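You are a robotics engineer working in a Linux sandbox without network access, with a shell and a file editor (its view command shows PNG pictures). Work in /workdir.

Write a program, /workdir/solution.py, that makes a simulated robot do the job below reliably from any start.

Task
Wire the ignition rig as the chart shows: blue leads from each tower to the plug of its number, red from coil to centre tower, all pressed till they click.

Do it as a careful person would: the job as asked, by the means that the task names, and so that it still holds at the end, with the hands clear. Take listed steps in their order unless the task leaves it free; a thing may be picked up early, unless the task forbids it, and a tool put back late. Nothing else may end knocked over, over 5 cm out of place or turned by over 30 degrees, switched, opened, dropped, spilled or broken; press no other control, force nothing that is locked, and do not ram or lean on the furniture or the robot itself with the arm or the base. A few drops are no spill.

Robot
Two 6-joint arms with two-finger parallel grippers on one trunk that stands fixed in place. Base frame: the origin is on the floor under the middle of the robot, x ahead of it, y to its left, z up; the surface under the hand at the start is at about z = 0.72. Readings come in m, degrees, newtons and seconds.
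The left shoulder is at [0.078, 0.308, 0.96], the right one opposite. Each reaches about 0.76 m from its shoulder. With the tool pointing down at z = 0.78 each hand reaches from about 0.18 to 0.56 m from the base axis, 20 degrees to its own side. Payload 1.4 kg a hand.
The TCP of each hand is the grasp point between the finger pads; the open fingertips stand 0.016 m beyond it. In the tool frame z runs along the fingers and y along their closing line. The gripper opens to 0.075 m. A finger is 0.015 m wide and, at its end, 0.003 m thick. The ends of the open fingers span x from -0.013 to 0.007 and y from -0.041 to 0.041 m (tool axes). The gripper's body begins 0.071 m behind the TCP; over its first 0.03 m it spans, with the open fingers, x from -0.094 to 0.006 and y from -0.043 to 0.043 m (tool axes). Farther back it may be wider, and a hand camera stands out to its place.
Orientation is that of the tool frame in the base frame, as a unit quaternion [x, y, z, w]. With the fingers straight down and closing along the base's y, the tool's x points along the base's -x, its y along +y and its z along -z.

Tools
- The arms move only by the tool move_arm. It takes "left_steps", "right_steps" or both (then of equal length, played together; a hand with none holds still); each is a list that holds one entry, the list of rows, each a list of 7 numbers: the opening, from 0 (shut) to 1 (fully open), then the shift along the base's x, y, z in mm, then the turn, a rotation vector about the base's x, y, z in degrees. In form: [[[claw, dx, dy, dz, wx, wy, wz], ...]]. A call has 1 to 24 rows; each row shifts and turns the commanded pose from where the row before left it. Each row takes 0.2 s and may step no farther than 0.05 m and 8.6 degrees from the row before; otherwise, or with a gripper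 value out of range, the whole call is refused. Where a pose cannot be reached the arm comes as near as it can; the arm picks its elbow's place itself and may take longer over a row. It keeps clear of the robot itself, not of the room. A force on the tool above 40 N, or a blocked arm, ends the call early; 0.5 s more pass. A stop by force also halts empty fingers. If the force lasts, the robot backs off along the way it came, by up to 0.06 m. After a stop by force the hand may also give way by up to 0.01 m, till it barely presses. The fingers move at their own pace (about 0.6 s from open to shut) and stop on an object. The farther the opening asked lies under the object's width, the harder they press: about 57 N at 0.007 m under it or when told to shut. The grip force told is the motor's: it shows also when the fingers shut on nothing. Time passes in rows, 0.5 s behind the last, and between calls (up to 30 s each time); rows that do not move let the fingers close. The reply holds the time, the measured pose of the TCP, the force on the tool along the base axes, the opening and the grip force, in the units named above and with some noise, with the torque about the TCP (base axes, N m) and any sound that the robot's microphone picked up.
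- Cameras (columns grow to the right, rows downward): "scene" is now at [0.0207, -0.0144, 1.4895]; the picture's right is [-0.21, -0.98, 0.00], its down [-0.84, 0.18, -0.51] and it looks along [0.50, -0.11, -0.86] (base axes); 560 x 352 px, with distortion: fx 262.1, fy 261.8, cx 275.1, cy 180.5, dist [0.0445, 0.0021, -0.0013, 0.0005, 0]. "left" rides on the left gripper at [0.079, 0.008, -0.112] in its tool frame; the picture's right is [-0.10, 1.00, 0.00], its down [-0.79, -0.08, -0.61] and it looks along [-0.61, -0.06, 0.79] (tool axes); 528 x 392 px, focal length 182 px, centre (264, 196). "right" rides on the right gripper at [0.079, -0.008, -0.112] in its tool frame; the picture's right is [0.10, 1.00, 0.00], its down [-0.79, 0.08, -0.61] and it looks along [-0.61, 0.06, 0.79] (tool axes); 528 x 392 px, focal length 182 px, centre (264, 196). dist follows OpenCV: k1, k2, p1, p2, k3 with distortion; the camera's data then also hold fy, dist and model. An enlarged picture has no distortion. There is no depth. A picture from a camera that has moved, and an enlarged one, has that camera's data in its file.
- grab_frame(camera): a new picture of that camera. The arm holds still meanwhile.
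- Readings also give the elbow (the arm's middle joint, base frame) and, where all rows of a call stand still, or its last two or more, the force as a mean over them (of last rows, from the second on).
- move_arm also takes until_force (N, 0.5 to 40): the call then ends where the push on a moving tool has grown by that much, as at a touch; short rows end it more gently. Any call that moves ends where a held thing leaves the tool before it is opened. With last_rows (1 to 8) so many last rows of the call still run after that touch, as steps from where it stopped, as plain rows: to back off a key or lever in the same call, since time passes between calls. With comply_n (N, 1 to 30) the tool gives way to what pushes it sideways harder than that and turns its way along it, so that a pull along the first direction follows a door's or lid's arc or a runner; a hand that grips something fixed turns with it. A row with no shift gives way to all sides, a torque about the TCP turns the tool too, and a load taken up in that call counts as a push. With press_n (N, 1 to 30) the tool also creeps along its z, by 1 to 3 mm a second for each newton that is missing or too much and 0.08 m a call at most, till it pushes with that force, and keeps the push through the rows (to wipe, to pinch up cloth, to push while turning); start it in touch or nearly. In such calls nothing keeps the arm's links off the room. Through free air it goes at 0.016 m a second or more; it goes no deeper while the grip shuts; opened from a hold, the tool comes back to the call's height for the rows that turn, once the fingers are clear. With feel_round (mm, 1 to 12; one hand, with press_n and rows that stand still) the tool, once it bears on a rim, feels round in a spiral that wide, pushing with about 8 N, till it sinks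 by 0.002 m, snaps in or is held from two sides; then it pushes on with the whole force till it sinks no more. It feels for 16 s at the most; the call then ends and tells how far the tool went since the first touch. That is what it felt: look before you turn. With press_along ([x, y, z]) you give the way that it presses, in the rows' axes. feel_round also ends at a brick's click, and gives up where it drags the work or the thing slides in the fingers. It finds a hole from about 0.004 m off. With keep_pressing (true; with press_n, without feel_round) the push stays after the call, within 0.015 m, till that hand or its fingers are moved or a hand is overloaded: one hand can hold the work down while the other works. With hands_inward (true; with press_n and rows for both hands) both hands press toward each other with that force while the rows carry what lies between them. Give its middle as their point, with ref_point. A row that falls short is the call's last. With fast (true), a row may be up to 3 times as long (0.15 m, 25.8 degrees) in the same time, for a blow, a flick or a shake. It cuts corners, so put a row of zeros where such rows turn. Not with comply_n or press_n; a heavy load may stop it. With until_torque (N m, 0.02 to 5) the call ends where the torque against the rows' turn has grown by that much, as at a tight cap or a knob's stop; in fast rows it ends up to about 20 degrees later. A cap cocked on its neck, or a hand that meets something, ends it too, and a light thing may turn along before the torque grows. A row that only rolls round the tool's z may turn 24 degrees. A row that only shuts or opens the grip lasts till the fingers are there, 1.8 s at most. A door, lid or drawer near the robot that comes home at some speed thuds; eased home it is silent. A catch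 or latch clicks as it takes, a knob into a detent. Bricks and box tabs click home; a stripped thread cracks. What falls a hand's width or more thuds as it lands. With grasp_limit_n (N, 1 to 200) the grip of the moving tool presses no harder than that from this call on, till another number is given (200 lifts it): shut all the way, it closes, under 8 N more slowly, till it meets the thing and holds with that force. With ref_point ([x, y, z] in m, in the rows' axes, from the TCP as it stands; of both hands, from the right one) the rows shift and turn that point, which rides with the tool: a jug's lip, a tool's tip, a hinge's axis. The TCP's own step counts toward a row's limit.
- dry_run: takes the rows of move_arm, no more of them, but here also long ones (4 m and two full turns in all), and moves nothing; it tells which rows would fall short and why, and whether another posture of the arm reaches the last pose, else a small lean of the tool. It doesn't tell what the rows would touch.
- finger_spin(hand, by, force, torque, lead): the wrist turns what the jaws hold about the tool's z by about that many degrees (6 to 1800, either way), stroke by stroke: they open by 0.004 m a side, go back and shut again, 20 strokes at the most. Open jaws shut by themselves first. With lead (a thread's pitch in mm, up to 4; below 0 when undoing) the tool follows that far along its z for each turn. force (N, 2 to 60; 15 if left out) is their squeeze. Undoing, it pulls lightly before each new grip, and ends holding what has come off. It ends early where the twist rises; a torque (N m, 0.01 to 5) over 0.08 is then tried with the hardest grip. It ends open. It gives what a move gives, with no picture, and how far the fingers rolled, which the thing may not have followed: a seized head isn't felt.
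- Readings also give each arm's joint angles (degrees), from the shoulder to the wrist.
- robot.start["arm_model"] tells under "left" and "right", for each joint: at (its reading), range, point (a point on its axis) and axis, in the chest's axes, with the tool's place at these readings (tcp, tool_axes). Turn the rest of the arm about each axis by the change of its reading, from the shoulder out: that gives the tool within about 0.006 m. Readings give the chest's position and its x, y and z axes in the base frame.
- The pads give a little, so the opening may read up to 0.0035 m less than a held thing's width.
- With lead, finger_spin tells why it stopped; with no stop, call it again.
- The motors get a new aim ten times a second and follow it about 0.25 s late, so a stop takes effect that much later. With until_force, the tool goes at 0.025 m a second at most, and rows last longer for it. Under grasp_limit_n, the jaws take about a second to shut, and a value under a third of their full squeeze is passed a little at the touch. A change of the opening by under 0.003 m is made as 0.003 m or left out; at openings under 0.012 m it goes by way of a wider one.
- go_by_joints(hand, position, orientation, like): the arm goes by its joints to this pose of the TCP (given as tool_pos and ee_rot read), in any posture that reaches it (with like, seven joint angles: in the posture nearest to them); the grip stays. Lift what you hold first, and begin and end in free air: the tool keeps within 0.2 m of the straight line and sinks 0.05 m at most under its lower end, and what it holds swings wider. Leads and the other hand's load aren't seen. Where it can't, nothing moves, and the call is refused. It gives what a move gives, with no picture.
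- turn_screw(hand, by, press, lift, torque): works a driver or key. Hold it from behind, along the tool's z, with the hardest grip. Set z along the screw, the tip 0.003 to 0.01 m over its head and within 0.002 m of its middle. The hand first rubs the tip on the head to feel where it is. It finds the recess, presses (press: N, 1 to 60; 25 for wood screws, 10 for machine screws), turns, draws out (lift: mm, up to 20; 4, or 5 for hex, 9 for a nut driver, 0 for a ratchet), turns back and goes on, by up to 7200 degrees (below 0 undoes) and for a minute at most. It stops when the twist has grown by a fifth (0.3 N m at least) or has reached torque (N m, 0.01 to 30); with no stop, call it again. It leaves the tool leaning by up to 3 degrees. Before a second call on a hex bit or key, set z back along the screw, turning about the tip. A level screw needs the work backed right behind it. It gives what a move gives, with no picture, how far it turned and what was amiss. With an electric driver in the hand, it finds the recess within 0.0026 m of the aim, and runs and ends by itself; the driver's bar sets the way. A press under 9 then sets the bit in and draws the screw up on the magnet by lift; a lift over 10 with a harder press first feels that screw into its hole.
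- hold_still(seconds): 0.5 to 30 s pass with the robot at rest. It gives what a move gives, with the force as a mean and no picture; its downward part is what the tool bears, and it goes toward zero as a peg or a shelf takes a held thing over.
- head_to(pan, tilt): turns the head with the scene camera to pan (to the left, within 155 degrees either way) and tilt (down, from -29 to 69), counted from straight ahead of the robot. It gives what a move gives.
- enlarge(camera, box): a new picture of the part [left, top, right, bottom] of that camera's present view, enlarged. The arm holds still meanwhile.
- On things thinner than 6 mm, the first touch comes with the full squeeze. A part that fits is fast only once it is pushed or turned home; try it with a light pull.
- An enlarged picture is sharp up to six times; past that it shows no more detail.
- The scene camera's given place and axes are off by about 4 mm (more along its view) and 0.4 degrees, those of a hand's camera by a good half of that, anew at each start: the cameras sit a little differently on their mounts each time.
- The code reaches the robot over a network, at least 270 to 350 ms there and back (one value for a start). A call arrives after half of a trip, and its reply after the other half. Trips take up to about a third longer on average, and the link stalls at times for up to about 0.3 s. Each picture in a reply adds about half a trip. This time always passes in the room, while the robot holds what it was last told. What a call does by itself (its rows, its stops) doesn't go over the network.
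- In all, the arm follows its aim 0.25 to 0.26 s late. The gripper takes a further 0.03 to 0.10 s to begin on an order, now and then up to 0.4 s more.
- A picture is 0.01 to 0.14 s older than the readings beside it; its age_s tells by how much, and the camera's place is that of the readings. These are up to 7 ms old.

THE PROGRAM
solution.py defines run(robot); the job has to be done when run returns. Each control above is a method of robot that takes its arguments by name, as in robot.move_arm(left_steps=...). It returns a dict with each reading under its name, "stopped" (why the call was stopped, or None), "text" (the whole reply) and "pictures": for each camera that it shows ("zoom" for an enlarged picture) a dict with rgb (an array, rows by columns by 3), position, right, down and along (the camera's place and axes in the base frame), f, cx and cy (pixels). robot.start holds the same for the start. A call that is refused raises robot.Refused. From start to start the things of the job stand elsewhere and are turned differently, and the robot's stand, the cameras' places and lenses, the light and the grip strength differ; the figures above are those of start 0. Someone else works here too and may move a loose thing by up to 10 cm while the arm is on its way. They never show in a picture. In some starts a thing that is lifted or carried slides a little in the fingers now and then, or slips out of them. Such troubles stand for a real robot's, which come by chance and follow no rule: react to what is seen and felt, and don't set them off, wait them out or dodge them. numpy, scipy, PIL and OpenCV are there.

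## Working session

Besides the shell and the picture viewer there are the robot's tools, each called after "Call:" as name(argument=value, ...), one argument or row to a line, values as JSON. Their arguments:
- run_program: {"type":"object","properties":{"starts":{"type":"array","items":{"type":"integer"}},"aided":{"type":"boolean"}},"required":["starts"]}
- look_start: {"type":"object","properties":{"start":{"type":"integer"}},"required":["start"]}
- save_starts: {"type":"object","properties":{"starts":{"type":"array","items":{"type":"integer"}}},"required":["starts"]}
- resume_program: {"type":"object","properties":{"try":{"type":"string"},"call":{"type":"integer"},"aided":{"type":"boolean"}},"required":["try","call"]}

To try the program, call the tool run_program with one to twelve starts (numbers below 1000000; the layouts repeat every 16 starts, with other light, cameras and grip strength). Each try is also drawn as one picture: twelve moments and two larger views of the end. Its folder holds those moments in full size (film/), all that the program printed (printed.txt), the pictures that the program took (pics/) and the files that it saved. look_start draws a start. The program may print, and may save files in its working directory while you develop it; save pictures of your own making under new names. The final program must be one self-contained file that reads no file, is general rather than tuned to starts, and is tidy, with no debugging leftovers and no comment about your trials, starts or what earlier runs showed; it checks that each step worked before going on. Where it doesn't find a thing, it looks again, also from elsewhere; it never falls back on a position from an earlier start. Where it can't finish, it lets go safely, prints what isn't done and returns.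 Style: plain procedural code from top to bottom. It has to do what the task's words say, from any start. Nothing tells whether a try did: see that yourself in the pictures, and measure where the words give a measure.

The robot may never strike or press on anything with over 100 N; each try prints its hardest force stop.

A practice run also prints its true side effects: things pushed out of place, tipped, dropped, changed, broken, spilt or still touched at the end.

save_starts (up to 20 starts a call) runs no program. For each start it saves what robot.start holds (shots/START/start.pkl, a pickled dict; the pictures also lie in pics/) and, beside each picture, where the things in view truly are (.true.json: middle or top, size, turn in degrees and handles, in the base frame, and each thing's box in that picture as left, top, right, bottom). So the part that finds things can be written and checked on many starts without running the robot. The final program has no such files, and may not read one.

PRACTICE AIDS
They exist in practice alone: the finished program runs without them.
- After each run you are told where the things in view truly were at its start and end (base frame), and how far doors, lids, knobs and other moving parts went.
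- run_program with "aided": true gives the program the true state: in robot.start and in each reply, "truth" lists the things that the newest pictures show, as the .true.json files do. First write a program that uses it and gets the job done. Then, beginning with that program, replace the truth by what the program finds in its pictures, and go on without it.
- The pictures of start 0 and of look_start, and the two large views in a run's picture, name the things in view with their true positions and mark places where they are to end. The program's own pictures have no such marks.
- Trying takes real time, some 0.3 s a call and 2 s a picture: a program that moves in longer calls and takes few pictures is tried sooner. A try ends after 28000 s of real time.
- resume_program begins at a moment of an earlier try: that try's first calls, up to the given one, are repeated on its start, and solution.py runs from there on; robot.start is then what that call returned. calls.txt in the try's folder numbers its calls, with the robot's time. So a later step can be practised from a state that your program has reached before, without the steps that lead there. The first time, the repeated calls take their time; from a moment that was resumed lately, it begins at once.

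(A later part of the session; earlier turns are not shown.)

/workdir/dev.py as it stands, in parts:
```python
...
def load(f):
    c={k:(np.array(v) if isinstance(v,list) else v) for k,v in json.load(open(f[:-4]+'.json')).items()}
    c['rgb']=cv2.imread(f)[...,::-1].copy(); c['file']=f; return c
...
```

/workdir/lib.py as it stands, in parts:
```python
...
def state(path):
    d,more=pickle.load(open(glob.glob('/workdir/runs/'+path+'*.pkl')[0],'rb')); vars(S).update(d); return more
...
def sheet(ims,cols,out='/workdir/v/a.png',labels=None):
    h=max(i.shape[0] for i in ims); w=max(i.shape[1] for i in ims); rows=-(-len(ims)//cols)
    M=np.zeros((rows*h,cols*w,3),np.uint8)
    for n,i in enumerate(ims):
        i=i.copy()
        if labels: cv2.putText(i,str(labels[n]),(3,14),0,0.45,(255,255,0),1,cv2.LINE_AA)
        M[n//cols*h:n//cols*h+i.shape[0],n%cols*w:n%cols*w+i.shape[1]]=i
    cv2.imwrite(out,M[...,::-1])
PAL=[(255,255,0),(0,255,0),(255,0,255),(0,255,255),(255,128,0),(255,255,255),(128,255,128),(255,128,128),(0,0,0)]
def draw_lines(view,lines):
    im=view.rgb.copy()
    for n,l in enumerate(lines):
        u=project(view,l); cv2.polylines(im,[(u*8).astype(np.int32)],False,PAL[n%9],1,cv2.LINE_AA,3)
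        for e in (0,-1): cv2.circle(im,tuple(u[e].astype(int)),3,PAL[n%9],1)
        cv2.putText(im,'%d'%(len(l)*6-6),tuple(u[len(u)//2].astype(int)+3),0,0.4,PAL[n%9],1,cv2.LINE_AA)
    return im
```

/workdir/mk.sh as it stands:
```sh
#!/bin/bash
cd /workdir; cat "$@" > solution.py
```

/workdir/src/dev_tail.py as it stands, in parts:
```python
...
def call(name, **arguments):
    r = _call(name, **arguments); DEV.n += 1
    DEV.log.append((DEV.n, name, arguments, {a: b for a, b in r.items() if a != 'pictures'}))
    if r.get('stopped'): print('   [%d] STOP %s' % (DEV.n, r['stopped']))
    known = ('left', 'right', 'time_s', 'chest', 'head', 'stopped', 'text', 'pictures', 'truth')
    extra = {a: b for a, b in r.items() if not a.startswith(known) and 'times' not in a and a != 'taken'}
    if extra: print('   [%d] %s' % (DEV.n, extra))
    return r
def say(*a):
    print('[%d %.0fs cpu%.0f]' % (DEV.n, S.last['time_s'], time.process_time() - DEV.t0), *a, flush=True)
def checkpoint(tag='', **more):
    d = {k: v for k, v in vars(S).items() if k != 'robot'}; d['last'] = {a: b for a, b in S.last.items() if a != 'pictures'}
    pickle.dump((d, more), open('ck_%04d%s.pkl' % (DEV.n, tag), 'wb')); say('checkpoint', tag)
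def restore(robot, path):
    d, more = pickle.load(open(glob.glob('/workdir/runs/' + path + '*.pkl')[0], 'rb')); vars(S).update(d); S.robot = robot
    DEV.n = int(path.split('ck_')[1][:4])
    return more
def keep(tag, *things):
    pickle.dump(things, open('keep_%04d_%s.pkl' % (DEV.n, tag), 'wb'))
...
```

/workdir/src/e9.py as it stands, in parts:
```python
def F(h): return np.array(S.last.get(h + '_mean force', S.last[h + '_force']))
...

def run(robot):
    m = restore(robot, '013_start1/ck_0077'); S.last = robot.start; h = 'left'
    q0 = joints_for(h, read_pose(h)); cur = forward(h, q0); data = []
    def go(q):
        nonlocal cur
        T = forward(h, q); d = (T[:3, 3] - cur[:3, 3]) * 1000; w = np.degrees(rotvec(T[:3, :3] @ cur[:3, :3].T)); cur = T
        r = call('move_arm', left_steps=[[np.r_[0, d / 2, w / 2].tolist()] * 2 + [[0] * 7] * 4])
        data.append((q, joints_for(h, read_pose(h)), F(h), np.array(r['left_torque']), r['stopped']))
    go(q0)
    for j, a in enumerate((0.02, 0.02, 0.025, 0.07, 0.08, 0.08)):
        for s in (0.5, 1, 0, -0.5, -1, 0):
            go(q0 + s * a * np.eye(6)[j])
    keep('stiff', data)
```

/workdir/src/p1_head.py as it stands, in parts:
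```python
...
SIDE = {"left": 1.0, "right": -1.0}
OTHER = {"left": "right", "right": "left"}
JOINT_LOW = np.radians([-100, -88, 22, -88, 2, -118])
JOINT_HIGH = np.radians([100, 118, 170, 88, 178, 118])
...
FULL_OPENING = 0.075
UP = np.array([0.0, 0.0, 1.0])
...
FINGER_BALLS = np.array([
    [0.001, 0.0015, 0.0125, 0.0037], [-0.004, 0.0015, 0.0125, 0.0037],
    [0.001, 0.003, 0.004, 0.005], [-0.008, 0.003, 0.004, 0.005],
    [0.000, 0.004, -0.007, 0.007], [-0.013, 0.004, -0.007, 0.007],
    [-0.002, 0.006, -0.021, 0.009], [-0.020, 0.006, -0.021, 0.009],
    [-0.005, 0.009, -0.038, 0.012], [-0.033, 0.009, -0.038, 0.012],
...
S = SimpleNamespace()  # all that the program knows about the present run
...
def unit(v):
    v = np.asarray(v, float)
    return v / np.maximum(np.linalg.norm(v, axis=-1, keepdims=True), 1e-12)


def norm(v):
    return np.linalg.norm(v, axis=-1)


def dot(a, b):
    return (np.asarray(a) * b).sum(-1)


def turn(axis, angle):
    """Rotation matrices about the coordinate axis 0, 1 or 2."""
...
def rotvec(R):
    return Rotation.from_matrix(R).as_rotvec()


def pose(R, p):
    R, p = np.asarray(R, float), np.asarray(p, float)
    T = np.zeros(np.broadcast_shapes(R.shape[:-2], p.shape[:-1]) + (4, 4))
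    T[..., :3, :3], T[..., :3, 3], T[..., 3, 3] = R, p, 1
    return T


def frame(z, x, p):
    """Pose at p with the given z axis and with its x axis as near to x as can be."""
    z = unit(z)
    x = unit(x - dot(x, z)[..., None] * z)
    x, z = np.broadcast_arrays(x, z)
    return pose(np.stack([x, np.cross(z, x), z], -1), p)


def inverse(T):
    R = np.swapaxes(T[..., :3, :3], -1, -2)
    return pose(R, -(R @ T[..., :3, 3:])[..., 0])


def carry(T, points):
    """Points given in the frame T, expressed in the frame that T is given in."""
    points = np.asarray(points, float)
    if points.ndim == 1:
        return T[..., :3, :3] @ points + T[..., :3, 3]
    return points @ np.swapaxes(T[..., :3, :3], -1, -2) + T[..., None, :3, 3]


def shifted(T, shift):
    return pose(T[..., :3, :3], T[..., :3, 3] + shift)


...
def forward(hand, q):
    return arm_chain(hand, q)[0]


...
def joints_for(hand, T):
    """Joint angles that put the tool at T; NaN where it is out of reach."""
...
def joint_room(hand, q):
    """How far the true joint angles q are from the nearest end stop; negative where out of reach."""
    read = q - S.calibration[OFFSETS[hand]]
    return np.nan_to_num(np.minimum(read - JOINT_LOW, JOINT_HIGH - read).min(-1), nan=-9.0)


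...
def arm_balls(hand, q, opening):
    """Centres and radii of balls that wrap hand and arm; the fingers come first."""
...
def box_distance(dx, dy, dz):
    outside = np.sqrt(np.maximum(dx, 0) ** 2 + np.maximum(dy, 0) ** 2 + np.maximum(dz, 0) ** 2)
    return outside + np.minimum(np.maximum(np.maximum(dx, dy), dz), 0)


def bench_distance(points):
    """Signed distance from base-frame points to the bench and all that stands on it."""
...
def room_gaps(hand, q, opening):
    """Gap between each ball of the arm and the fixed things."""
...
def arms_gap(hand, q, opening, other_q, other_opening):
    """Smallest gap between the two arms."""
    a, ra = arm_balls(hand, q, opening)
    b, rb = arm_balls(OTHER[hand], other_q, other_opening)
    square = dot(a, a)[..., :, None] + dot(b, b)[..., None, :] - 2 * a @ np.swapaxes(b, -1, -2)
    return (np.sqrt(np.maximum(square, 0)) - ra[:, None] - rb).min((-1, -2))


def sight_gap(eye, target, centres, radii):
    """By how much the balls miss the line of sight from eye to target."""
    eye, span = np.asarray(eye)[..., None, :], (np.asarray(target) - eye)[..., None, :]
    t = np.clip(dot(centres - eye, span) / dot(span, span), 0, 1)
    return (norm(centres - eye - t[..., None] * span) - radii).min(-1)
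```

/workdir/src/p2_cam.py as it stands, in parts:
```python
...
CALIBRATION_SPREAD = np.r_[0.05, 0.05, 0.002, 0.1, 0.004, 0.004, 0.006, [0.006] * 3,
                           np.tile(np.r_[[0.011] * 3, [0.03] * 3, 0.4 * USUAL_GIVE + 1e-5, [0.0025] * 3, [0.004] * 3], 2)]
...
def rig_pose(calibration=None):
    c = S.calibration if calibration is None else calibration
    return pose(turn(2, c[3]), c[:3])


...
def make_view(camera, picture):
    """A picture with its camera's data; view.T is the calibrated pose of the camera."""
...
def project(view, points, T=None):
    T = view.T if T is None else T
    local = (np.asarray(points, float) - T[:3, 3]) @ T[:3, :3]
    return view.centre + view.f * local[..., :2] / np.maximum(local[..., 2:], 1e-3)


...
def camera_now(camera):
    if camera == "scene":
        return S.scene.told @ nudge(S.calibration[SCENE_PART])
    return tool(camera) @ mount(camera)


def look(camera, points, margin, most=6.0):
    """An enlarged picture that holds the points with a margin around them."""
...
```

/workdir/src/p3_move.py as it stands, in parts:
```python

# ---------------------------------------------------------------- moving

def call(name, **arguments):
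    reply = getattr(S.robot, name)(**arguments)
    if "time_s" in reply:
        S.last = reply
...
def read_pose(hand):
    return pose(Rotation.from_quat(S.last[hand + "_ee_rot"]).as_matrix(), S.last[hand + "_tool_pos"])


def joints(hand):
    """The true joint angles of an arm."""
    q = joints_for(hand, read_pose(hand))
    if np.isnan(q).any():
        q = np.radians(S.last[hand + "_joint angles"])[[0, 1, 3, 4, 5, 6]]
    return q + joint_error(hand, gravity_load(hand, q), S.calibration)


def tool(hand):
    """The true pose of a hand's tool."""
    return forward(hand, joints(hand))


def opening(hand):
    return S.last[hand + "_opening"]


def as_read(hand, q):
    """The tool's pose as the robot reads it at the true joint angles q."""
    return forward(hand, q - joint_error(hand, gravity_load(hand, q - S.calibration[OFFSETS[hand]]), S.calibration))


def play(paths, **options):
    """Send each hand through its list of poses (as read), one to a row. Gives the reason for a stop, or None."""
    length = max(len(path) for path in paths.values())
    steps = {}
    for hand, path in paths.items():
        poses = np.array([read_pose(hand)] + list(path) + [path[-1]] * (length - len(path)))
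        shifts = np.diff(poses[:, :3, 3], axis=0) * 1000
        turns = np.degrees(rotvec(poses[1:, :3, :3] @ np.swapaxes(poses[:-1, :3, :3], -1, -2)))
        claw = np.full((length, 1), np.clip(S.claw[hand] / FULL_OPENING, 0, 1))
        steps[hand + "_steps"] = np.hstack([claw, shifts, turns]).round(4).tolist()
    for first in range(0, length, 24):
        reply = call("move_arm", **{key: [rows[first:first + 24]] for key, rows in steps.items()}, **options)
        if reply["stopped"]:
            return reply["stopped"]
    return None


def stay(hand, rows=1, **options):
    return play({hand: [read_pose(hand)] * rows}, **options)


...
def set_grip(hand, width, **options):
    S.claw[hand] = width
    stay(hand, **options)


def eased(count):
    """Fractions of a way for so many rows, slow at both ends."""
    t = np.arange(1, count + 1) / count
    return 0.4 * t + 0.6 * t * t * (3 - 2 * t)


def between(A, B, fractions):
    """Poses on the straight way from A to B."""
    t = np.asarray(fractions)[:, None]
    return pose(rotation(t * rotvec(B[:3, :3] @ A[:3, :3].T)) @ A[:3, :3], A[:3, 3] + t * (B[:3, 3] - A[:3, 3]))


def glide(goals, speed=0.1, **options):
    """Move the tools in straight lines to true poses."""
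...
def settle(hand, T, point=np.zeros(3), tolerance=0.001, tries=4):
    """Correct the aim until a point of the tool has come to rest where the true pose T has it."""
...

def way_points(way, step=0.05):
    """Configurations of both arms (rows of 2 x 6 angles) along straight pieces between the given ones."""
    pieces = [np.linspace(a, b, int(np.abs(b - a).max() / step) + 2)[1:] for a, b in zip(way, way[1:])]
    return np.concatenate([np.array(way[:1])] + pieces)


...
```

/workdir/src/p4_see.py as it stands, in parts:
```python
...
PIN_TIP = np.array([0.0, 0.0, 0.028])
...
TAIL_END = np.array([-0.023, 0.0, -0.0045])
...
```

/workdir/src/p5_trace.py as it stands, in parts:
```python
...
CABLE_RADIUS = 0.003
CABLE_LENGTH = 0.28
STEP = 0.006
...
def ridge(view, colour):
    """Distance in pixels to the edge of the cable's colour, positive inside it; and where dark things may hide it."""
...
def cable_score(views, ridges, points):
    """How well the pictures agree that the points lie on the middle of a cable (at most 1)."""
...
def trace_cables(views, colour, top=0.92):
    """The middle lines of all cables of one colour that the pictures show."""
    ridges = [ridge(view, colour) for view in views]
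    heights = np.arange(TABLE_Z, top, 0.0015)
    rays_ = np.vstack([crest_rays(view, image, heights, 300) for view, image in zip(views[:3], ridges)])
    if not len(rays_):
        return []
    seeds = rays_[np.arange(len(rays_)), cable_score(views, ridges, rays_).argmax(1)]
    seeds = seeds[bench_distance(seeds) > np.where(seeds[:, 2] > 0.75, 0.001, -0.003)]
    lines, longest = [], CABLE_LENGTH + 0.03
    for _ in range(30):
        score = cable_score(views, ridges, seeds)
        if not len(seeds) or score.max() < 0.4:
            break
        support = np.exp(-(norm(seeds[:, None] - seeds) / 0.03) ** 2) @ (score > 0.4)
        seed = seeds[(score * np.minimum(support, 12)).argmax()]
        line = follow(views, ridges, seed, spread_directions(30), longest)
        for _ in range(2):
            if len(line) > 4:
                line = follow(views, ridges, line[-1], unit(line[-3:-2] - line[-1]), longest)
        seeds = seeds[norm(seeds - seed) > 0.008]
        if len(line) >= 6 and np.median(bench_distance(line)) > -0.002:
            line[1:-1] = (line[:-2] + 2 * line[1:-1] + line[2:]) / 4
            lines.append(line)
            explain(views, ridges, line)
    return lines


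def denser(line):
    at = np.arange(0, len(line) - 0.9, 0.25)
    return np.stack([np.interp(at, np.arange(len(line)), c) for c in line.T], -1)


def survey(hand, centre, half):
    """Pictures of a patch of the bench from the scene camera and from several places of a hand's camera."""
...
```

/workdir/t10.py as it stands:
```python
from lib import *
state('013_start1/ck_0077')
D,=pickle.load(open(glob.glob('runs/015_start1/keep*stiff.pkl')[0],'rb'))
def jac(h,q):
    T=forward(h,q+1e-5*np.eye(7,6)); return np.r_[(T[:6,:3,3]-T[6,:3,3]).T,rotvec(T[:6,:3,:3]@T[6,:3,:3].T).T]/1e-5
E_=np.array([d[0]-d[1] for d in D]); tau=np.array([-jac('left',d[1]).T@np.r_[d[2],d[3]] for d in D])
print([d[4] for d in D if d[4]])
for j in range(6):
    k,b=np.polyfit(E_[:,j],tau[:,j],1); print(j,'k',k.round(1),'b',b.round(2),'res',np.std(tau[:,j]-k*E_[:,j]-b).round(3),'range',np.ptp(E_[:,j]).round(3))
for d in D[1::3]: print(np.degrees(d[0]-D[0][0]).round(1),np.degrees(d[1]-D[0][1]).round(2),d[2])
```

```bash
cd /workdir && sed -i "s/extra = {a: b for a, b in r.items() if not a.startswith(known)/extra = {a: b for a, b in r.items() if not a.startswith(known + ('stops so',))/" src/dev_tail.py && cat >> t10.py <<'E'
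np.set_printoptions(precision=2)
for e,t,d in zip(E_,tau,D): print(np.degrees(e),t,d[2],d[3])
E
python3 t10.py | tail -37
```

```text
[-0.02 -0.02 -0.07  0.11 -0.05 -0.13] [-1.47 -0.83  0.93  0.43  0.05 -0.23] [ 1.29 -7.57 -4.36] [-0.01  0.07  0.11]
[ 0.25 -0.05 -0.37  0.74 -0.05 -0.13] [ 0.52 -0.66  1.27  0.55 -0.6  -0.07] [ 4.99 -3.68 -4.09] [-0.01  0.14 -0.03]
[ 0.56  0.   -0.36  0.75 -0.18 -0.24] [ 0.84 -0.9  -0.88 -0.42 -0.37  0.09] [ 0.71  2.49 -2.02] [-0.04  0.07 -0.01]
[-0.07 -0.02 -0.28  0.64 -0.15 -0.23] [-2.05 -1.47 -0.64 -0.21  0.27 -0.  ] [-2.32 -5.51 -4.87] [-0.03 -0.13  0.08]
[-0.28 -0.17 -0.07  0.33  0.46 -0.28] [-2.84 -2.15  0.17  0.16  0.3  -0.21] [ -0.34 -10.82  -8.48] [-0.18  0.05  0.08]
[-0.5  -0.32 -0.11  0.5   0.88 -0.46] [-5.29 -3.12 -0.76 -0.13  0.82 -0.23] [ -4.95 -15.64 -11.36] [-0.23 -0.22  0.27]
[ 0.15 -0.11 -0.24  0.58  0.44 -0.45] [ 0.27 -1.86  0.57  0.31 -0.79  0.01] [ 4.77 -4.55 -7.82] [-0.12  0.07  0.02]
[ 0.28  0.18 -0.06  0.5   0.63 -0.47] [-1.54 -0.19 -1.08 -0.51  0.66 -0.12] [-4.68 -0.98  0.88] [ 0.03 -0.01  0.11]
[ 0.24  0.45 -0.31  1.24  1.15 -0.51] [ 0.17  1.67  0.67  0.19  0.41 -0.19] [-0.76  1.55  5.75] [0.13 0.13 0.  ]
[ 0.23 -0.26 -0.21  0.73  0.62 -0.57] [-0.05 -1.84  0.82  0.36 -0.76 -0.05] [ 4.93 -5.99 -7.87] [-0.01  0.12  0.03]
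[ 0.23 -0.71 -0.06  0.39  0.49 -0.38] [-1.21 -3.85 -1.46 -0.54 -0.57  0.12] [  0.94  -6.01 -12.66] [-0.2  -0.02  0.07]
[-0.13 -0.73 -0.22  0.07 -0.51 -0.38] [-2.09 -4.88 -0.84 -0.26 -0.69 -0.01] [  2.89 -11.75 -17.25] [-0.19  0.07  0.1 ]
[-0.01  0.09 -0.24  0.3  -0.21 -0.34] [-1.99 -0.7  -0.46 -0.17  0.56 -0.2 ] [-3.14 -4.61 -2.12] [-0.09 -0.02  0.15]
[ 0.08  0.12 -0.12  1.35 -0.08 -0.55] [-2.12 -0.92 -0.01  0.07  0.37 -0.13] [-1.91 -6.53 -3.71] [-0.05 -0.1   0.14]
[ 0.13 -0.02  0.17  2.28  0.11 -0.67] [-0.51  0.81  1.91  0.8   0.04 -0.26] [ 2.43 -5.05  0.6 ] [0.11 0.09 0.07]
[ 0.02 -0.11 -0.32  0.72  0.02 -0.56] [-0.85 -0.35 -1.59 -0.71  0.46  0.02] [-4.59  1.75  0.87] [ 0.   -0.06  0.07]
[ 0.1  -0.23 -0.27 -0.58  0.28 -0.41] [-1.29 -0.82 -2.37 -1.09  0.61  0.04] [-6.31  2.03  0.25] [ 0.   -0.05  0.07]
[ 0.07 -0.22 -0.46 -1.54  0.27 -0.2 ] [-1.34 -1.54 -2.53 -1.12  0.4   0.09] [-5.61  0.99 -2.3 ] [-0.03 -0.07  0.08]
[ 0.13 -0.16  0.06  0.18  0.48 -0.07] [-0.21 -0.46  0.22  0.15 -0.12 -0.01] [ 0.92 -1.94 -2.19] [-0.07 -0.02  0.02]
[ 0.18 -0.17  0.23  1.74  0.53 -0.09] [-0.8  -0.83 -0.52 -0.15  0.09  0.02] [-1.22 -1.88 -2.66] [-0.1  -0.09  0.05]
[ 0.18 -0.2   0.16  3.7   0.49 -0.16] [-0.7  -0.47  0.53  0.35 -0.01  0.02] [ 0.92 -3.69 -2.93] [-0.14 -0.1  -0.02]
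[ 0.13 -0.13  0.11 -0.07  0.37 -0.24] [-0.27 -0.91  0.31  0.11 -0.21 -0.08] [ 1.94 -3.22 -3.6 ] [-0.01  0.14 -0.01]
[ 0.17 -0.12  0.   -1.77  0.42 -0.27] [-0.65 -0.61  0.05 -0.07 -0.03 -0.16] [ 0.21 -3.07 -1.92] [0.15 0.14 0.09]
[ 0.2  -0.15 -0.25 -3.07  0.56 -0.28] [-0.66 -0.63 -0.7  -0.43  0.14 -0.11] [-1.51 -1.02 -0.91] [0.14 0.15 0.06]
[ 0.22 -0.11 -0.41  0.97  0.5  -0.22] [-0.46 -0.47  0.98  0.4  -0.23 -0.12] [ 2.45 -4.74 -2.92] [0.08 0.08 0.04]
[ 0.22 -0.14 -0.33  0.88  2.44 -0.19] [-1.1  -0.7  -0.4  -0.19  0.3  -0.07] [-1.35 -2.59 -1.99] [-0.06  0.07 -0.02]
[ 0.1  -0.02 -0.17  0.37  4.14 -0.65] [-0.61 -0.28  0.27  0.12  0.23 -0.08] [ 0.38 -2.39 -1.39] [-0.13  0.12 -0.1 ]
[ 0.08 -0.   -0.18  0.39  0.09 -0.63] [-0.63 -1.08 -0.47 -0.17 -0.09 -0.05] [-0.48 -2.37 -3.53] [-0.06 -0.03  0.13]
[ 0.01  0.01 -0.05  0.08 -2.07 -0.33] [-0.7  -0.83 -0.24 -0.14 -0.12 -0.07] [-0.36 -2.81 -2.58] [0.15 0.   0.14]
[ 0.16 -0.11  0.06  0.09 -3.71  0.07] [-0.73 -1.56 -0.45 -0.21 -0.37 -0.1 ] [ 0.12 -3.91 -5.06] [ 0.14 -0.02  0.25]
[ 0.15 -0.14  0.02  0.23  0.64  0.13] [-0.59 -0.91 -1.01 -0.44  0.11 -0.02] [-1.88 -0.36 -2.02] [-0.06  0.01  0.07]
[ 0.15 -0.14  0.02  0.06  0.43  1.17] [-0.38 -1.09 -1.51 -0.61  0.07  0.26] [-2.27  1.58 -2.27] [-0.08 -0.12 -0.11]
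[ 0.14 -0.07 -0.19 -0.01 -0.16  1.26] [ 0.44 -0.7   0.63  0.31 -0.51  0.16] [ 3.51 -1.76 -3.55] [ 0.   -0.01 -0.15]
[ 0.07 -0.02 -0.2   0.25  0.1  -1.48] [ 0.01 -0.8  -0.02 -0.07 -0.31 -0.12] [ 1.2  -1.83 -2.64] [0.09 0.11 0.13]
[ 0.08 -0.03 -0.07  0.38  0.57 -1.63] [-0.57 -0.97 -0.71 -0.4   0.   -0.21] [-1.1  -1.69 -2.27] [0.05 0.15 0.2 ]
[ 0.11 -0.03  0.    0.56  1.07 -2.04] [-1.31 -1.15 -0.17 -0.17  0.12 -0.33] [-0.55 -5.17 -3.61] [0.05 0.22 0.2 ]
[ 0.12 -0.02 -0.    0.26  0.59  0.46] [-0.4  -0.87 -0.03  0.07 -0.1   0.1 ] [ 0.83 -2.19 -3.5 ] [-0.13 -0.05 -0.08]
```

```bash
cd /workdir && python3 - <<'E'
s=open('src/e9.py').read()
s=s[:s.index("    for j, a in enumerate")]+'''    for j, a in ((3, 0.1), (4, 0.1), (5, 0.1), (2, 0.02), (0, 0.012), (1, 0.012)):
        for s in (1, 2, 3, 2, 1, 0, -1, -2, -3, -2, -1, 0):
            go(q0 + s * a * np.eye(6)[j])
            if data[-1][-1]: keep('stiff', data); return
    keep('stiff', data)
'''
open('src/e9.py','w').write(s)
E
./mk.sh src/p[1-5]_*.py src/dev_tail.py src/e9.py
```

```text
(no output)
```

Call:
resume_program(
  try="014_start1",
  call=143,
)

```text
start 1: the program ran to its end; ended at 433 s after 73 calls; force stops 1, the hardest at 41 N; side effects: blue lead a is still touched; picture: runs/016_start1/film.png
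truly, at the start (base frame, m): blue ignition lead middle [0.426, 0.066, 0.738]; black boot middle [0.273, 0.055, 0.746], turned -90.0 degrees; black boot middle [0.579, 0.055, 0.746], turned 90.0 degrees; blue ignition lead middle [0.515, 0.145, 0.74]; black boot middle [0.364, 0.112, 0.728], turned -160.0 degrees; black boot middle [0.633, 0.112, 0.728], turned 65.0 degrees; blue ignition lead middle [0.483, 0.061, 0.731]; black boot middle [0.387, 0.044, 0.729], turned -121.0 degrees; black boot middle [0.53, 0.014, 0.73], turned 45.0 degrees; blue ignition lead middle [0.496, -0.284, 0.725]; black boot middle [0.353, -0.352, 0.728], turned 9.0 degrees; black boot middle [0.601, -0.253, 0.728], turned -84.0 degrees; blue ignition lead middle [0.427, -0.456, 0.734]; black boot middle [0.309, -0.43, 0.728], turned -61.0 degrees; blue ignition lead middle [0.395, -0.35, 0.729]; black boot middle [0.253, -0.434, 0.728], turned -49.0 degrees
truly, at the end (base frame, m): blue ignition lead middle [0.438, 0.029, 0.759]; black boot middle [0.308, -0.011, 0.806], turned -92.0 degrees; black boot middle [0.581, 0.054, 0.746], turned 99.0 degrees; blue ignition lead middle [0.515, 0.144, 0.739]; black boot middle [0.364, 0.112, 0.728], turned -159.0 degrees; black boot middle [0.633, 0.112, 0.728], turned 80.0 degrees; blue ignition lead middle [0.504, 0.031, 0.733]; black boot middle [0.399, 0.031, 0.733], turned 106.0 degrees; black boot middle [0.551, -0.017, 0.729], turned 37.0 degrees; blue ignition lead middle [0.496, -0.284, 0.725]; black boot middle [0.353, -0.352, 0.728], turned 9.0 degrees; black boot middle [0.601, -0.253, 0.728], turned -84.0 degrees; blue ignition lead middle [0.427, -0.456, 0.734]; black boot middle [0.309, -0.43, 0.728], turned -61.0 degrees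; black boot middle [0.503, -0.376, 0.727], turned -62.0 degrees; blue ignition lead middle [0.395, -0.35, 0.729]
```

```bash
cd /workdir && sed -i 's/015_start1/016_start1/; /for d in D\[1::3\]/d; s/for e,t,d in zip(E_,tau,D): print.*/for e,t,d in list(zip(E_,tau,D))[3::3]: print(np.degrees(e),t,d[2])/' t10.py && python3 t10.py
```

```text
[]
0 k 259.9 b -1.24 res 0.708 range 0.021
1 k 318.9 b -0.62 res 0.571 range 0.027
2 k 298.8 b 1.06 res 1.006 range 0.028
3 k 11.7 b -0.14 res 0.362 range 0.472
4 k 9.5 b -0.07 res 0.383 range 0.378
5 k 8.5 b 0.0 res 0.101 range 0.107
[-0.01  0.1   0.46 13.43 -1.   -2.4 ] [-1.11 -0.51  5.8   3.12 -0.93 -0.43] [ 12.16 -19.36 -11.56]
[ 0.03  0.13 -0.13 -0.37 -0.29 -1.38] [-1.29 -0.33  1.05  0.41  0.12 -0.37] [ 0.96 -6.87 -2.34]
[  0.14  -0.27  -0.86 -13.62   1.21   1.14] [-0.59 -2.   -3.89 -2.13  0.43 -0.06] [-6.23  5.19 -0.41]
[ 0.22 -0.25 -0.29  1.34  0.89  0.67] [-1.24 -2.63 -1.03 -0.33 -0.26  0.17] [-0.07 -4.68 -8.9 ]
[-0.38  0.24 -0.28  0.11 13.82 -2.84] [-3.03  1.81  0.01 -0.06  2.17 -0.43] [-7.11 -2.61  6.91]
[-0.21  0.13 -0.19  0.28 -0.91 -0.92] [-1.11 -0.52  0.66  0.3   0.03 -0.26] [ 0.51 -5.65 -2.8 ]
[ 0.53 -0.13  0.02  1.09 -1.47  0.58] [ 1.57 -0.67  0.41  0.25 -1.05  0.23] [ 4.21  0.84 -3.28]
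[ 0.39 -0.   -0.36  0.67  4.45 -0.42] [-1.07 -0.59 -0.68 -0.25  0.44  0.05] [-2.1  -1.22 -1.5 ]
[ 0.22  0.07 -0.41  0.06  0.73  0.67] [-0.17 -0.94 -0.81 -0.39 -0.06  0.12] [-0.43  0.25 -2.25]
[ 0.04  0.08 -0.08  1.57  2.63 -2.31] [-0.72  0.42  0.18  0.03  0.41 -0.31] [-1.51 -1.63  1.48]
[-0.06  0.37  0.16  2.89  6.35 -4.42] [-1.83  1.54  1.47  0.6   0.99 -0.62] [-2.   -5.52  3.94]
[ 0.28  0.3  -0.15  1.71  2.79  0.05] [-0.57  1.29  0.08  0.07  0.78 -0.04] [-2.67  1.44  4.47]
[ 0.11  0.44  0.15  6.95  2.3  -1.83] [ 0.38  2.22  2.88  1.41  0.08 -0.22] [ 3.49 -2.79  3.89]
[ 0.31  0.34 -0.3   1.61  2.31 -1.55] [-0.85  1.01 -0.84 -0.41  0.9  -0.2 ] [-5.04  2.33  4.96]
[ 0.25  0.15 -0.08  0.48  0.81 -0.53] [-0.74  0.25 -1.16 -0.53  0.67 -0.09] [-4.39  2.21  2.18]
[ 0.13  0.2  -0.27  3.43  0.98 -0.67] [ 0.27  0.99  1.18  0.59 -0.02 -0.06] [ 1.45 -0.77  1.79]
[ 0.47  0.24 -0.16  3.03 -0.09 -0.62] [-0.07  0.52  0.11  0.13  0.09 -0.01] [-0.97  0.49  1.39]
[ 0.03  0.21 -0.19  2.64  1.69 -0.99] [-0.59  0.52  0.67  0.3   0.29 -0.1 ] [-0.06 -2.03  1.03]
[ 0.01  0.16 -0.03  1.61  2.62 -0.95] [-1.09  0.98  0.46  0.25  0.66 -0.14] [-2.17 -1.75  2.78]
[ 0.69  0.52 -0.15  1.75  1.21 -0.86] [ 2.8   2.31  0.87  0.24 -0.27 -0.05] [2.45 8.07 7.91]
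[ 0.71  1.19 -0.04  4.06  2.11 -1.  ] [ 2.91  5.67  2.4   0.98  0.52 -0.22] [ 0.78 10.45 18.03]
[ 0.38  0.13 -0.05  2.91  1.07 -0.99] [ 0.07 -0.75  0.05  0.06 -0.26 -0.01] [ 1.37 -1.5  -2.95]
[ 0.11 -0.17 -0.18  0.52  0.5  -0.56] [ 0.55 -1.14  0.17  0.1  -0.59  0.04] [ 3.19 -1.6  -4.39]
[ 0.3   0.54 -0.14  1.08  1.07 -0.39] [-0.43  1.29 -0.22 -0.11  0.64 -0.09] [-3.36  2.16  5.05]
```

```bash
cd /workdir
python3 - <<'E'
p='src/p3_move.py'; s=open(p).read()
s=s.replace('''def play(paths, **options):
    """Send each hand through its list of poses (as read), one to a row. Gives the reason for a stop, or None."""''','''def play(paths, origin=None, **options):
    """Send each hand through its list of poses (as read), one to a row. Gives the reason for a stop, or None.

    The rows start from the measured pose, or from origin where the robot is known to aim elsewhere.
    """''').replace("poses = np.array([read_pose(hand)] + list(path)","poses = np.array([read_pose(hand) if origin is None else origin] + list(path)")
open(p,'w').write(s)
s=open('src/e8.py').read()
head=s[:s.index('def run(')]
open('src/e9.py','w').write(head+'''
STIFFNESS = np.array([300, 300, 300, 11, 10, 9])
def loaded_aim(hand, T, point, force):
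    q = joints_for(hand, T)
    height = carry(forward(hand, q + 1e-4 * np.eye(7, 6)), point)[:, 2]
    return forward(hand, q - force * (height[:6] - height[6]) / 1e-4 / STIFFNESS)
def run(robot):
    m = restore(robot, '013_start1/ck_0077'); H, p = m['H'], m['p']; h = 'left'
    def tip(): return (carry(tool(h) @ H, PIN_TIP) - p) * 1000
    def extra(): return [l for l in S.last['text'].split('\\n') if not l.startswith(('left', 'right', 'chest', 'head p', 'time'))]
    R0 = read_pose(h)[:3, :3]; point = carry(H, PIN_TIP)
    say(tip())
    stay(h, 12, press_along=[0, 0, -1], press_n=9, feel_round=4); say(tip(), F(h))
    look(h, p + 0.01 * UP, 0.025)
    aim = read_pose(h)
    for f in (6, 10, 10, 14, 14, 18, 22, 26, 30, 34, 0):
        if f and 'heard' in S.last: continue
        goal = loaded_aim(h, pose(R0, carry(read_pose(h), point) - R0 @ point), point, f)
        n = 2 + int(norm(rotvec(goal[:3, :3] @ aim[:3, :3].T)) / 0.05)
        play({h: list(between(aim, goal, np.arange(1, n + 1) / n)) + [goal] * 3}, aim); aim = goal
        say('push', f, tip(), F(h), np.degrees(rotvec(read_pose(h)[:3, :3] @ R0.T)))
    look(h, p + 0.01 * UP, 0.025)
    checkpoint(H=H, p=p)
    set_grip(h, 0.025); say('open', tip(), F(h))
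    glide({h: tool(h) @ pose(np.eye(3), [0, 0, -0.05])}); look(h, p + [0, 0, 0.015], 0.03)
''')
E
./mk.sh src/p[1-5]_*.py src/dev_tail.py src/e9.py
```

```text
(no output)
```

Call:
resume_program(
  try="013_start1",
  call=77,
)

```text
start 1: the program ran to its end; ended at 201 s after 13 calls; force stops 0; side effects: none; picture: runs/017_start1/film.png
truly, at the start (base frame, m): blue ignition lead middle [0.426, 0.066, 0.738]; black boot middle [0.273, 0.055, 0.746], turned -90.0 degrees; black boot middle [0.579, 0.055, 0.746], turned 90.0 degrees; blue ignition lead middle [0.515, 0.145, 0.74]; black boot middle [0.364, 0.112, 0.728], turned -160.0 degrees; black boot middle [0.633, 0.112, 0.728], turned 65.0 degrees; blue ignition lead middle [0.483, 0.061, 0.731]; black boot middle [0.387, 0.044, 0.729], turned -121.0 degrees; black boot middle [0.53, 0.014, 0.73], turned 45.0 degrees; blue ignition lead middle [0.496, -0.284, 0.725]; black boot middle [0.353, -0.352, 0.728], turned 9.0 degrees; black boot middle [0.601, -0.253, 0.728], turned -84.0 degrees; blue ignition lead middle [0.427, -0.456, 0.734]; black boot middle [0.309, -0.43, 0.728], turned -61.0 degrees; blue ignition lead middle [0.395, -0.35, 0.729]; black boot middle [0.253, -0.434, 0.728], turned -49.0 degrees
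truly, at the end (base frame, m): blue ignition lead middle [0.435, 0.034, 0.754]; black boot middle [0.307, -0.012, 0.792], turned -90.0 degrees; black boot middle [0.577, 0.055, 0.746], turned 98.0 degrees; blue ignition lead middle [0.515, 0.144, 0.739]; black boot middle [0.364, 0.112, 0.728], turned -159.0 degrees; black boot middle [0.633, 0.112, 0.728], turned 80.0 degrees; blue ignition lead middle [0.493, 0.038, 0.733]; black boot middle [0.387, 0.032, 0.733], turned 111.0 degrees; black boot middle [0.544, -0.005, 0.73], turned 8.0 degrees; blue ignition lead middle [0.496, -0.284, 0.725]; black boot middle [0.353, -0.352, 0.728], turned 9.0 degrees; black boot middle [0.601, -0.253, 0.728], turned -84.0 degrees; blue ignition lead middle [0.427, -0.456, 0.734]; black boot middle [0.309, -0.43, 0.728], turned -61.0 degrees; black boot middle [0.503, -0.376, 0.727], turned -62.0 degrees; blue ignition lead middle [0.395, -0.35, 0.729]
[77 174s cpu0] [3.0249 0.0061 3.7328]
   [78] STOP stopped in row 12 (left hand): it sank and bears again, or is held from two sides; the commanded pose is now the measured one
   [78] {'the left tool went since the first touch': [0.0007, 0.0014, -0.0079]}
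[78 181s cpu0] [ 0.1232  0.273  -9.5332] [-1.77  5.96  8.4 ]
[80 183s cpu0] push 6 [  1.089    1.5616 -11.6454] [3.04 1.63 5.43] [ 0.3525 -0.5063 -0.2803]
[81 186s cpu0] push 10 [  1.3814   2.4304 -14.1574] [-0.85  1.57 13.93] [ 0.6033 -0.5278 -0.02  ]
[82 187s cpu0] push 10 [  1.0052   2.6199 -14.6908] [-2.24  2.61 16.87] [ 0.4592 -0.2242  0.0961]
[83 189s cpu0] push 14 [  1.354    3.1628 -16.4248] [ 0.12  2.55 17.8 ] [ 0.4486 -0.5401  0.2316]
[84 191s cpu0] push 14 [  1.676    3.0249 -18.3231] [-1.4   1.39 17.88] [ 0.6017 -0.3924  0.2957]
   [85] {'heard': 'snap'}
[85 193s cpu0] push 18 [  2.3647   4.6918 -20.7578] [ 0.23  0.22 21.64] [ 0.8489 -0.5192  0.601 ]
[86 196s cpu0] push 0 [  2.0385   1.9521 -16.7065] [-5.12  1.94  5.27] [-0.4026  0.1148 -0.054 ]
[87 196s cpu0] checkpoint 
[88 198s cpu0] open [  1.9261   1.6474 -16.1981] [-0.15 -0.12 -0.17]
```

```bash
cd /workdir
python3 - <<'E'
p='src/p3_move.py'; s=open(p).read()
a=s.index('def way_points(')
s=s[:a]+'''def reach_for(hand, q, places):
    """The joint angles q with shoulder and elbow changed so that the TCP comes to the places."""
    q = q.copy()
    for _ in range(4):
        p = forward(hand, q[:, None] + 1e-4 * np.eye(4, 6) * [1, 1, 1, 0, 0, 0])[..., :3, 3]
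        J = (p[:, :3] - p[:, 3:]) / 1e-4
        q[:, :3] += np.linalg.solve(J @ np.swapaxes(J, 1, 2) + 1e-4 * np.eye(3), J @ (places - p[:, 3])[..., None])[..., 0]
    return q


def way_points(way, step, straight):
    """Configurations of both arms (rows of 2 x 6 angles) on a way through the given ones."""
    pieces = [np.linspace(a, b, int(np.abs(b - a).max() / step) + 2) for a, b in zip(way, way[1:])]
    for piece in pieces if straight else []:
        for k, hand in enumerate(SIDE):
            piece[:, k] = reach_for(hand, piece[:, k], np.linspace(*forward(hand, piece[[0, -1], k])[:, :3, 3], len(piece)))
    return np.concatenate([pieces[0][:1]] + [piece[1:] for piece in pieces])


def strand_gap(hand, q, width):
    """Gap between an arm and the cables that are already plugged."""
    if not len(S.strands):
        return np.ones(q.shape[:-1])
    centres, radii = arm_balls(hand, q, width)
    return (cKDTree(S.strands).query(centres, distance_upper_bound=0.12)[0].clip(max=1) - radii).min(-1)


def way_gap(way, moving, extra):
    """How far a way of both arms keeps from trouble, beyond what its two ends allow."""
    q = way_points(way, 0.07, extra is not None)
    width = {hand: max(opening(hand), S.claw[hand]) for hand in SIDE}
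    gaps = [arms_gap("left", q[:, 0], width["left"], q[:, 1], width["right"]) - 0.025]
    for k, hand in enumerate(SIDE):
        if hand in moving:
            gaps.append(room_gaps(hand, q[:, k], width[hand]).min(-1) - 0.035)
            gaps.append(strand_gap(hand, q[:, k], width[hand]) - 0.02)
            gaps.append(0.2 * np.minimum(joint_room(hand, q[:, k]), q[:, k, 2] - 0.3) - 0.005)
    if extra:
        gaps += list(extra(dict(zip(SIDE, (q[:, 0], q[:, 1])))))
    gone = np.r_[0, np.cumsum(np.abs(np.diff(q, axis=0)).max((1, 2)))]
    worst = 0.0
    for gap in gaps:
        allowed = np.minimum(0, np.minimum(gap[0] + 0.05 * gone, gap[-1] + 0.05 * (gone[-1] - gone)))
        worst = min(worst, (gap - allowed + 0.004).min())
    return worst


def travel(goals, speed=0.2, extra=None):
    """Move to true joint angles on a way that keeps clear of things.

    With a load, extra(q) gives its gaps, and the TCPs go in straight pieces.
    """
    start = np.array([joints(hand) for hand in SIDE])
    end = np.array([goals.get(hand, start[k]) for k, hand in enumerate(SIDE)])
    free = np.array([[hand in goals] for hand in SIDE])
    best = (way_gap([start, end], goals, extra), [start, end])
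    for attempt in range(120):
        if best[0] >= 0 or (attempt >= 50 and best[0] > -0.01):
            break
        spread = 0.1 + 0.006 * (attempt % 60)
        if len(best[1]) > 2 and attempt % 2:
            vias = [q + free * S.random.normal(0, 0.1, (2, 6)) for q in best[1][1:-1]]
        else:
            vias = [start + t * (end - start) + free * (S.random.normal(0, spread, (2, 6)) - [0, spread, spread / 2, 0, 0, 0])
                    for t in ((0.5,) if attempt % 60 < 14 else (0.2, 0.8))]
        way = [start] + [np.clip(q, JOINT_LOW + 0.1, JOINT_HIGH - 0.1) * free + start * ~free for q in vias] + [end]
        gap = way_gap(way, goals, extra)
        if gap > best[0]:
            best = (gap, way)
    if best[0] < -0.015:
        return False
    q = way_points(best[1], 0.005, extra is not None)
    poses = {hand: as_read(hand, q[:, k]) for k, hand in enumerate(SIDE) if hand in goals}
    cost = np.max([np.maximum(norm(np.diff(T[:, :3, 3], axis=0)) / (0.2 * min(speed, 0.17)),
                              norm(rotvec(T[1:, :3, :3] @ np.swapaxes(T[:-1, :3, :3], -1, -2))) / min(0.1, 0.8 * speed))
                   for T in poses.values()], 0)
    cost = np.r_[0, np.cumsum(cost)]
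    rows = np.minimum(np.searchsorted(cost, eased(int(cost[-1]) + 2) * cost[-1] - 1e-9), len(q) - 1)
    return not play({hand: T[rows] for hand, T in poses.items()})


def choose_rests():
    """For each arm a high posture that leaves the scene camera a free view of the bench."""
    bench = carry(rig_pose(), [[x, y, 0.73] for x in (-0.14, 0.05, 0.3) for y in np.arange(-0.33, 0.4, 0.06)])
    for hand in SIDE:
        q = np.clip(USUAL_REST + S.random.normal(0, 0.3, (400, 6)) * [1.3, 0.6, 1, 1, 0.5, 0], JOINT_LOW + 0.15, JOINT_HIGH - 0.15)
        q = q[(room_gaps(hand, q, FULL_OPENING).min(-1) > 0.045) & (q[:, 1] > -0.65)]
        centres, radii = arm_balls(hand, q, FULL_OPENING)
        gap = sight_gap(camera_now("scene")[:3, 3], bench, centres[:, None], radii).min(-1)
        S.rest[hand] = q[(np.minimum(gap, 0.02) - 0.02 * norm(q - USUAL_REST)).argmax()]


def rest(*hands):
    return all([travel({hand: S.rest[hand]}) for hand in hands if norm(joints(hand) - S.rest[hand]) > 0.1])


def begin(robot):
    S.robot, S.last = robot, robot.start
    S.random = np.random.default_rng(0)
    S.calibration = np.zeros(len(CALIBRATION_SPREAD))
    S.calibration[0] = 0.5
    S.covariance = np.diag(CALIBRATION_SPREAD ** 2)
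    S.claw = {hand: FULL_OPENING for hand in SIDE}
    S.rest = {hand: USUAL_REST for hand in SIDE}
    S.hand_view = make_view("left", robot.start["pictures"]["left"])
    S.chart = (0.23, 0.0, 0.0, 0.3)
    S.plugged = {}
    S.strands = np.zeros((0, 3))
'''
s=s.replace('''# ---------------------------------------------------------------- moving
''','''# ---------------------------------------------------------------- moving

USUAL_REST = np.radians([-40.0, -20.0, 100.0, 60.0, 90.0, 0.0])

''')
open(p,'w').write(s)
p='src/p5_trace.py'; s=open(p).read()
s=s.replace('CABLE_LENGTH = 0.28','CABLE_LENGTH = 0.3').replace('CABLE_LENGTH + 0.03','CABLE_LENGTH + 0.02')
open(p,'w').write(s)
E
cat > src/p6_pick.py <<'E'


# ---------------------------------------------------------------- picking a lead up by its cable

PICK_OPENING = 0.018
FINGERTIPS = np.array([[x, y * (PICK_OPENING / 2 + 0.001), 0.016] for x in (-0.007, 0.005) for y in (-1, 1)])


def backed(T, distance):
    """The tool's pose drawn back along its fingers."""
    return shifted(T, -np.asarray(distance)[..., None] * T[..., :3, 2])


def holds_cable(hand):
    return 0.0025 < opening(hand) < 0.0075


def pinch_poses(line):
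    """Ways to pinch a cable, as tool poses, their places on the line and their costs."""
    k, sign, tilt, lean = (a.ravel() for a in np.meshgrid(
        np.arange(2, len(line) - 2), (1, -1), np.radians([-20, 0, 15, 30, 42]), np.radians([-36, -18, 0, 18, 36])))
    along = unit(line[k + 2] - line[k - 2])
    T = frame(-UP, sign[:, None] * along, line[k]) @ pose(turn(0, lean) @ turn(1, -tilt), np.zeros(3))
    T = T @ pose(np.eye(3), [0.001, 0, -0.007])
    sunk = np.maximum(-0.0035 - bench_distance(carry(T, FINGERTIPS)).min(-1), 0) / -T[:, 2, 2]
    from_end = STEP * np.minimum(k, len(line) - 1 - k)
    cost = 0.6 * tilt ** 2 + 2.2 * lean ** 2 + 3 * along[:, 2] ** 2 + 60 * sunk + 200 * np.maximum(0.11 - from_end, 0) ** 2
    good = (sunk < 0.0085) & (np.abs(along[:, 2]) < 0.75)
    return backed(T, sunk)[good], k[good], cost[good]


def best_pinch(line, others, hands):
    """The cheapest way to pinch a cable without meeting the others: its cost, the hand and the pose."""
    T, k, cost = pinch_poses(line)
    ends = np.vstack([[l[e] + 0.02 * unit(l[e] - l[n]) for e, n in ((0, 2), (-1, -3))] for l in [line] + others])
    cost = cost + 60 * np.maximum(0.04 - norm(line[k, None] - ends).min(1), 0)
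    points = np.vstack([line] + others)
    local = carry(inverse(T), points)
    near = box_distance(np.abs(local[..., 0] + 0.002) - 0.008, np.abs(local[..., 1]) - PICK_OPENING / 2 - 0.003, local[..., 2] - 0.016)
    near[:, :len(line)][np.abs(np.arange(len(line)) - k[:, None]) < 8] = 1
    cost = cost + 250 * np.maximum(0.012 - near.min(1), 0)
    cost = cost + 1.5 * sum(norm(line[k] - place) < 0.025 for place in S.missed)
    best = (np.inf, None, None)
    for hand in hands:
        q, above = joints_for(hand, T), joints_for(hand, backed(T, 0.055))
        room = np.minimum(np.minimum(joint_room(hand, q), joint_room(hand, above)), q[:, 2] - 0.4)
        index = np.flatnonzero(room > 0.05)
        total = cost[index] + 2 * np.maximum(0.25 - room[index], 0)
        index, total = index[np.argsort(total)[:400]], np.sort(total)[:400]
        if len(index):
            gaps = room_gaps(hand, q[index], PICK_OPENING)
            body, fingers = gaps[:, 2 * len(FINGER_BALLS):].min(1), gaps[:, :2 * len(FINGER_BALLS)].min(1)
            total = total + 60 * np.maximum(0.025 - body, 0) + 99 * ((body < 0.008) | (fingers < -0.006))
            total = total + 40 * np.maximum(0.015 - strand_gap(hand, q[index], PICK_OPENING), 0)
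            if total.min() < best[0]:
                best = (total.min(), hand, T[index[total.argmin()]])
    return best


def times_covered(line, others):
    """How many other cables lie across this one."""
    count = 0
    for other in others:
        apart = denser(other)[:, None] - line
        crossing = norm(apart[..., :2]) < 0.005
        count += crossing.any() and apart[crossing][:, 2].max() > 0.003
    return count


def is_plugged(line):
    tails = [carry(B, TAIL_END) for B in S.plugged.values()]
    if any(norm(line - tail).min() < 0.015 for tail in tails):
        return True
    return len(S.strands) > 0 and np.mean(cKDTree(S.strands).query(line)[0] < 0.006) > 0.5


def lift_by_cable(hand, T, lines, colour):
    """Pinch the cable at the tool's pose T, after a close look at where it lies now, and lift it."""
    S.claw[hand] = PICK_OPENING
    if not travel({hand: joints_for(hand, backed(T, 0.055))}):
        return False
    glide({hand: backed(T, 0.035)})
    settle(hand, backed(T, 0.035), tolerance=0.002)
    points = np.vstack(lines)
    points = points[norm(points - T[:3, 3]) < 0.04]
    view = look(hand, points, 0.02)
    steps = np.arange(-0.01, 0.0101, 0.001)
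    shifts = (steps[:, None, None] * T[:3, 1] + steps[::2, None] * T[:3, 0]).reshape(-1, 3)
    score = cable_score([view], [ridge(view, colour)], points + shifts[:, None]).clip(-0.2).mean(1)
    k = (score - 2000 * dot(shifts, shifts)).argmax()
    if score[k] < 0.3:
        return False
    T = shifted(T, shifts[k] * [1, 1, 0])
    settle(hand, backed(T, 0.02), tolerance=0.0015)
    glide({hand: T}, 0.04)
    set_grip(hand, 0.0)
    if holds_cable(hand):
        glide({hand: shifted(T, 0.03 * UP)}, 0.04)
    if holds_cable(hand):
        return True
    S.missed.append(T[:3, 3])
    set_grip(hand, PICK_OPENING)
    glide({hand: backed(T, 0.055)})
    return False


def pick_from(centre, half, wanted):
    """Pick the lead that is easiest to get from a patch of the bench. Gives the hand and the lead's colour."""
    looker = min(SIDE, key=lambda hand: norm(centre[:2] - [0.06, 0.3 * SIDE[hand]]))
    views = survey(looker, centre, half)
    found = [(colour, line) for colour in ("blue", "red") for line in trace_cables(views, colour)]
    options = []
    for colour, line in found:
        if colour in wanted and len(line) > (10 if colour == "blue" else 22) and not is_plugged(line):
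            others = [other for _, other in found if other is not line]
            cost, hand, T = best_pinch(line, others, SIDE)
            cost += 1.5 * times_covered(line, others) + 8 * max(0.27 - STEP * len(line), 0) + wanted[colour]
            options.append((cost, len(options), hand, T, colour))
    keep('pick', views, found, options)
    if not options or min(options)[0] > 50:
        return None
    _, _, hand, T, colour = min(options)
    rest(OTHER[hand])
    if lift_by_cable(hand, T, [line for c, line in found if c == colour], colour):
        return hand, colour
    return None
E
cat > t11.py <<'E'
from lib import *
ims=[];lab=[]
for s in sys.argv[1:]:
  r,s=s.split(':')
  for s in s.split(','):
   state(f'{r}_start{s}/ck_'); S.missed=[]; S.rest={}; choose_rests(); print({h:np.degrees(q).round() for h,q in S.rest.items()})
   for f in sorted(glob.glob(f'runs/{r}_start{s}/keep*survey.pkl')):
    V,c,S.chart=pickle.load(open(f,'rb')); S.calibration=c
    found=[(c,l) for c in('blue','red') for l in trace_cables(V,c)]; t=time.time()
    im=draw_lines(V[0],[l for c,l in found]); o=[]
    for n,(c,l) in enumerate(found):
        if len(l)<=(10 if c=='blue' else 22): continue
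        others=[x for _,x in found if x is not l]
        cost,h,T=best_pinch(l,others,SIDE); cov=times_covered(l,others)
        o.append((len(l)*6-6,round(float(cost),1),h and h[0],int(cov)))
        if h:
            u=project(V[0],carry(T,np.array([[0,-.012,.012],[0,.012,.012],[0,0,.012],[0,0,-.04]]))).astype(int)
            cv2.line(im,tuple(u[0]),tuple(u[1]),PAL[n%9],2); cv2.line(im,tuple(u[2]),tuple(u[3]),PAL[n%9],1)
    print(s,'%.1fs'%(time.time()-t),o); ims.append(im); lab.append(s)
sheet(ims,4,labels=lab)
E
python3 t11.py 012:0,1,3,4,6,9
```

```text
{'left': array([-38., -22., 103.,  55.,  87.,   0.]), 'right': array([-33., -20., 102.,  59.,  90.,   0.])}
0 0.1s [(318, 0.3, 'l', 2), (282, 0.2, 'l', 0), (210, 0.4, 'l', 0), (318, 0.3, 'l', 0), (162, 2.3, 'l', 0)]
0 0.1s [(288, 1.7, 'r', 1), (294, 2.6, 'r', 1), (288, 1.5, 'r', 1), (90, 1.5, 'r', 0)]
{'left': array([-41., -18.,  98.,  51.,  93.,   0.]), 'right': array([-36., -25., 102.,  63.,  92.,   0.])}
1 0.2s [(312, 0.3, 'l', 1), (270, 0.1, 'l', 0), (192, 0.5, 'l', 1), (120, 0.9, 'l', 2), (174, 0.1, 'r', 0), (318, 0.0, 'l', 0)]
1 0.1s [(282, 0.0, 'r', 0), (294, 0.2, 'r', 0), (156, 3.6, 'r', 1)]
{'left': array([-41., -18.,  98.,  51.,  93.,   0.]), 'right': array([-36., -25., 102.,  63.,  92.,   0.])}
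3 0.2s [(318, 0.2, 'l', 0), (156, 0.5, 'l', 0), (318, 0.3, 'l', 0), (120, 0.6, 'l', 1), (318, 0.2, 'l', 2)]
3 0.1s [(288, 0.0, 'r', 0), (234, 0.0, 'r', 0), (276, 0.3, 'r', 1)]
{'left': array([-30., -21.,  85.,  52.,  93.,   0.]), 'right': array([-36., -25., 102.,  63.,  92.,   0.])}
4 0.1s [(258, 0.1, 'l', 1), (156, 2.0, 'l', 0), (204, 0.4, 'l', 0), (60, 3.9, 'l', 1), (150, 1.4, 'l', 0), (318, 0.4, 'l', 0)]
4 0.1s [(288, 1.7, 'l', 0), (150, 1.4, 'l', 0), (222, 3.7, 'l', 0)]
{'left': array([-41., -18.,  98.,  51.,  93.,   0.]), 'right': array([-36., -25., 102.,  63.,  92.,   0.])}
6 0.1s [(282, 0.7, 'l', 0), (192, 0.3, 'l', 0), (228, 0.4, 'l', 1), (60, 3.3, 'l', 0), (312, 0.2, 'l', 1)]
6 0.1s [(246, 0.2, 'r', 0), (288, 0.1, 'r', 0), (312, 0.3, 'r', 1)]
{'left': array([-38., -22., 103.,  55.,  87.,   0.]), 'right': array([-33., -20., 102.,  59.,  90.,   0.])}
9 0.1s [(228, 0.2, 'l', 0), (294, 0.1, 'l', 1), (144, 0.5, 'l', 0), (318, 3.3, 'l', 1), (186, 0.7, 'l', 0)]
9 0.1s [(288, 0.3, 'r', 1), (282, 0.0, 'r', 0), (276, 0.2, 'r', 2)]
```

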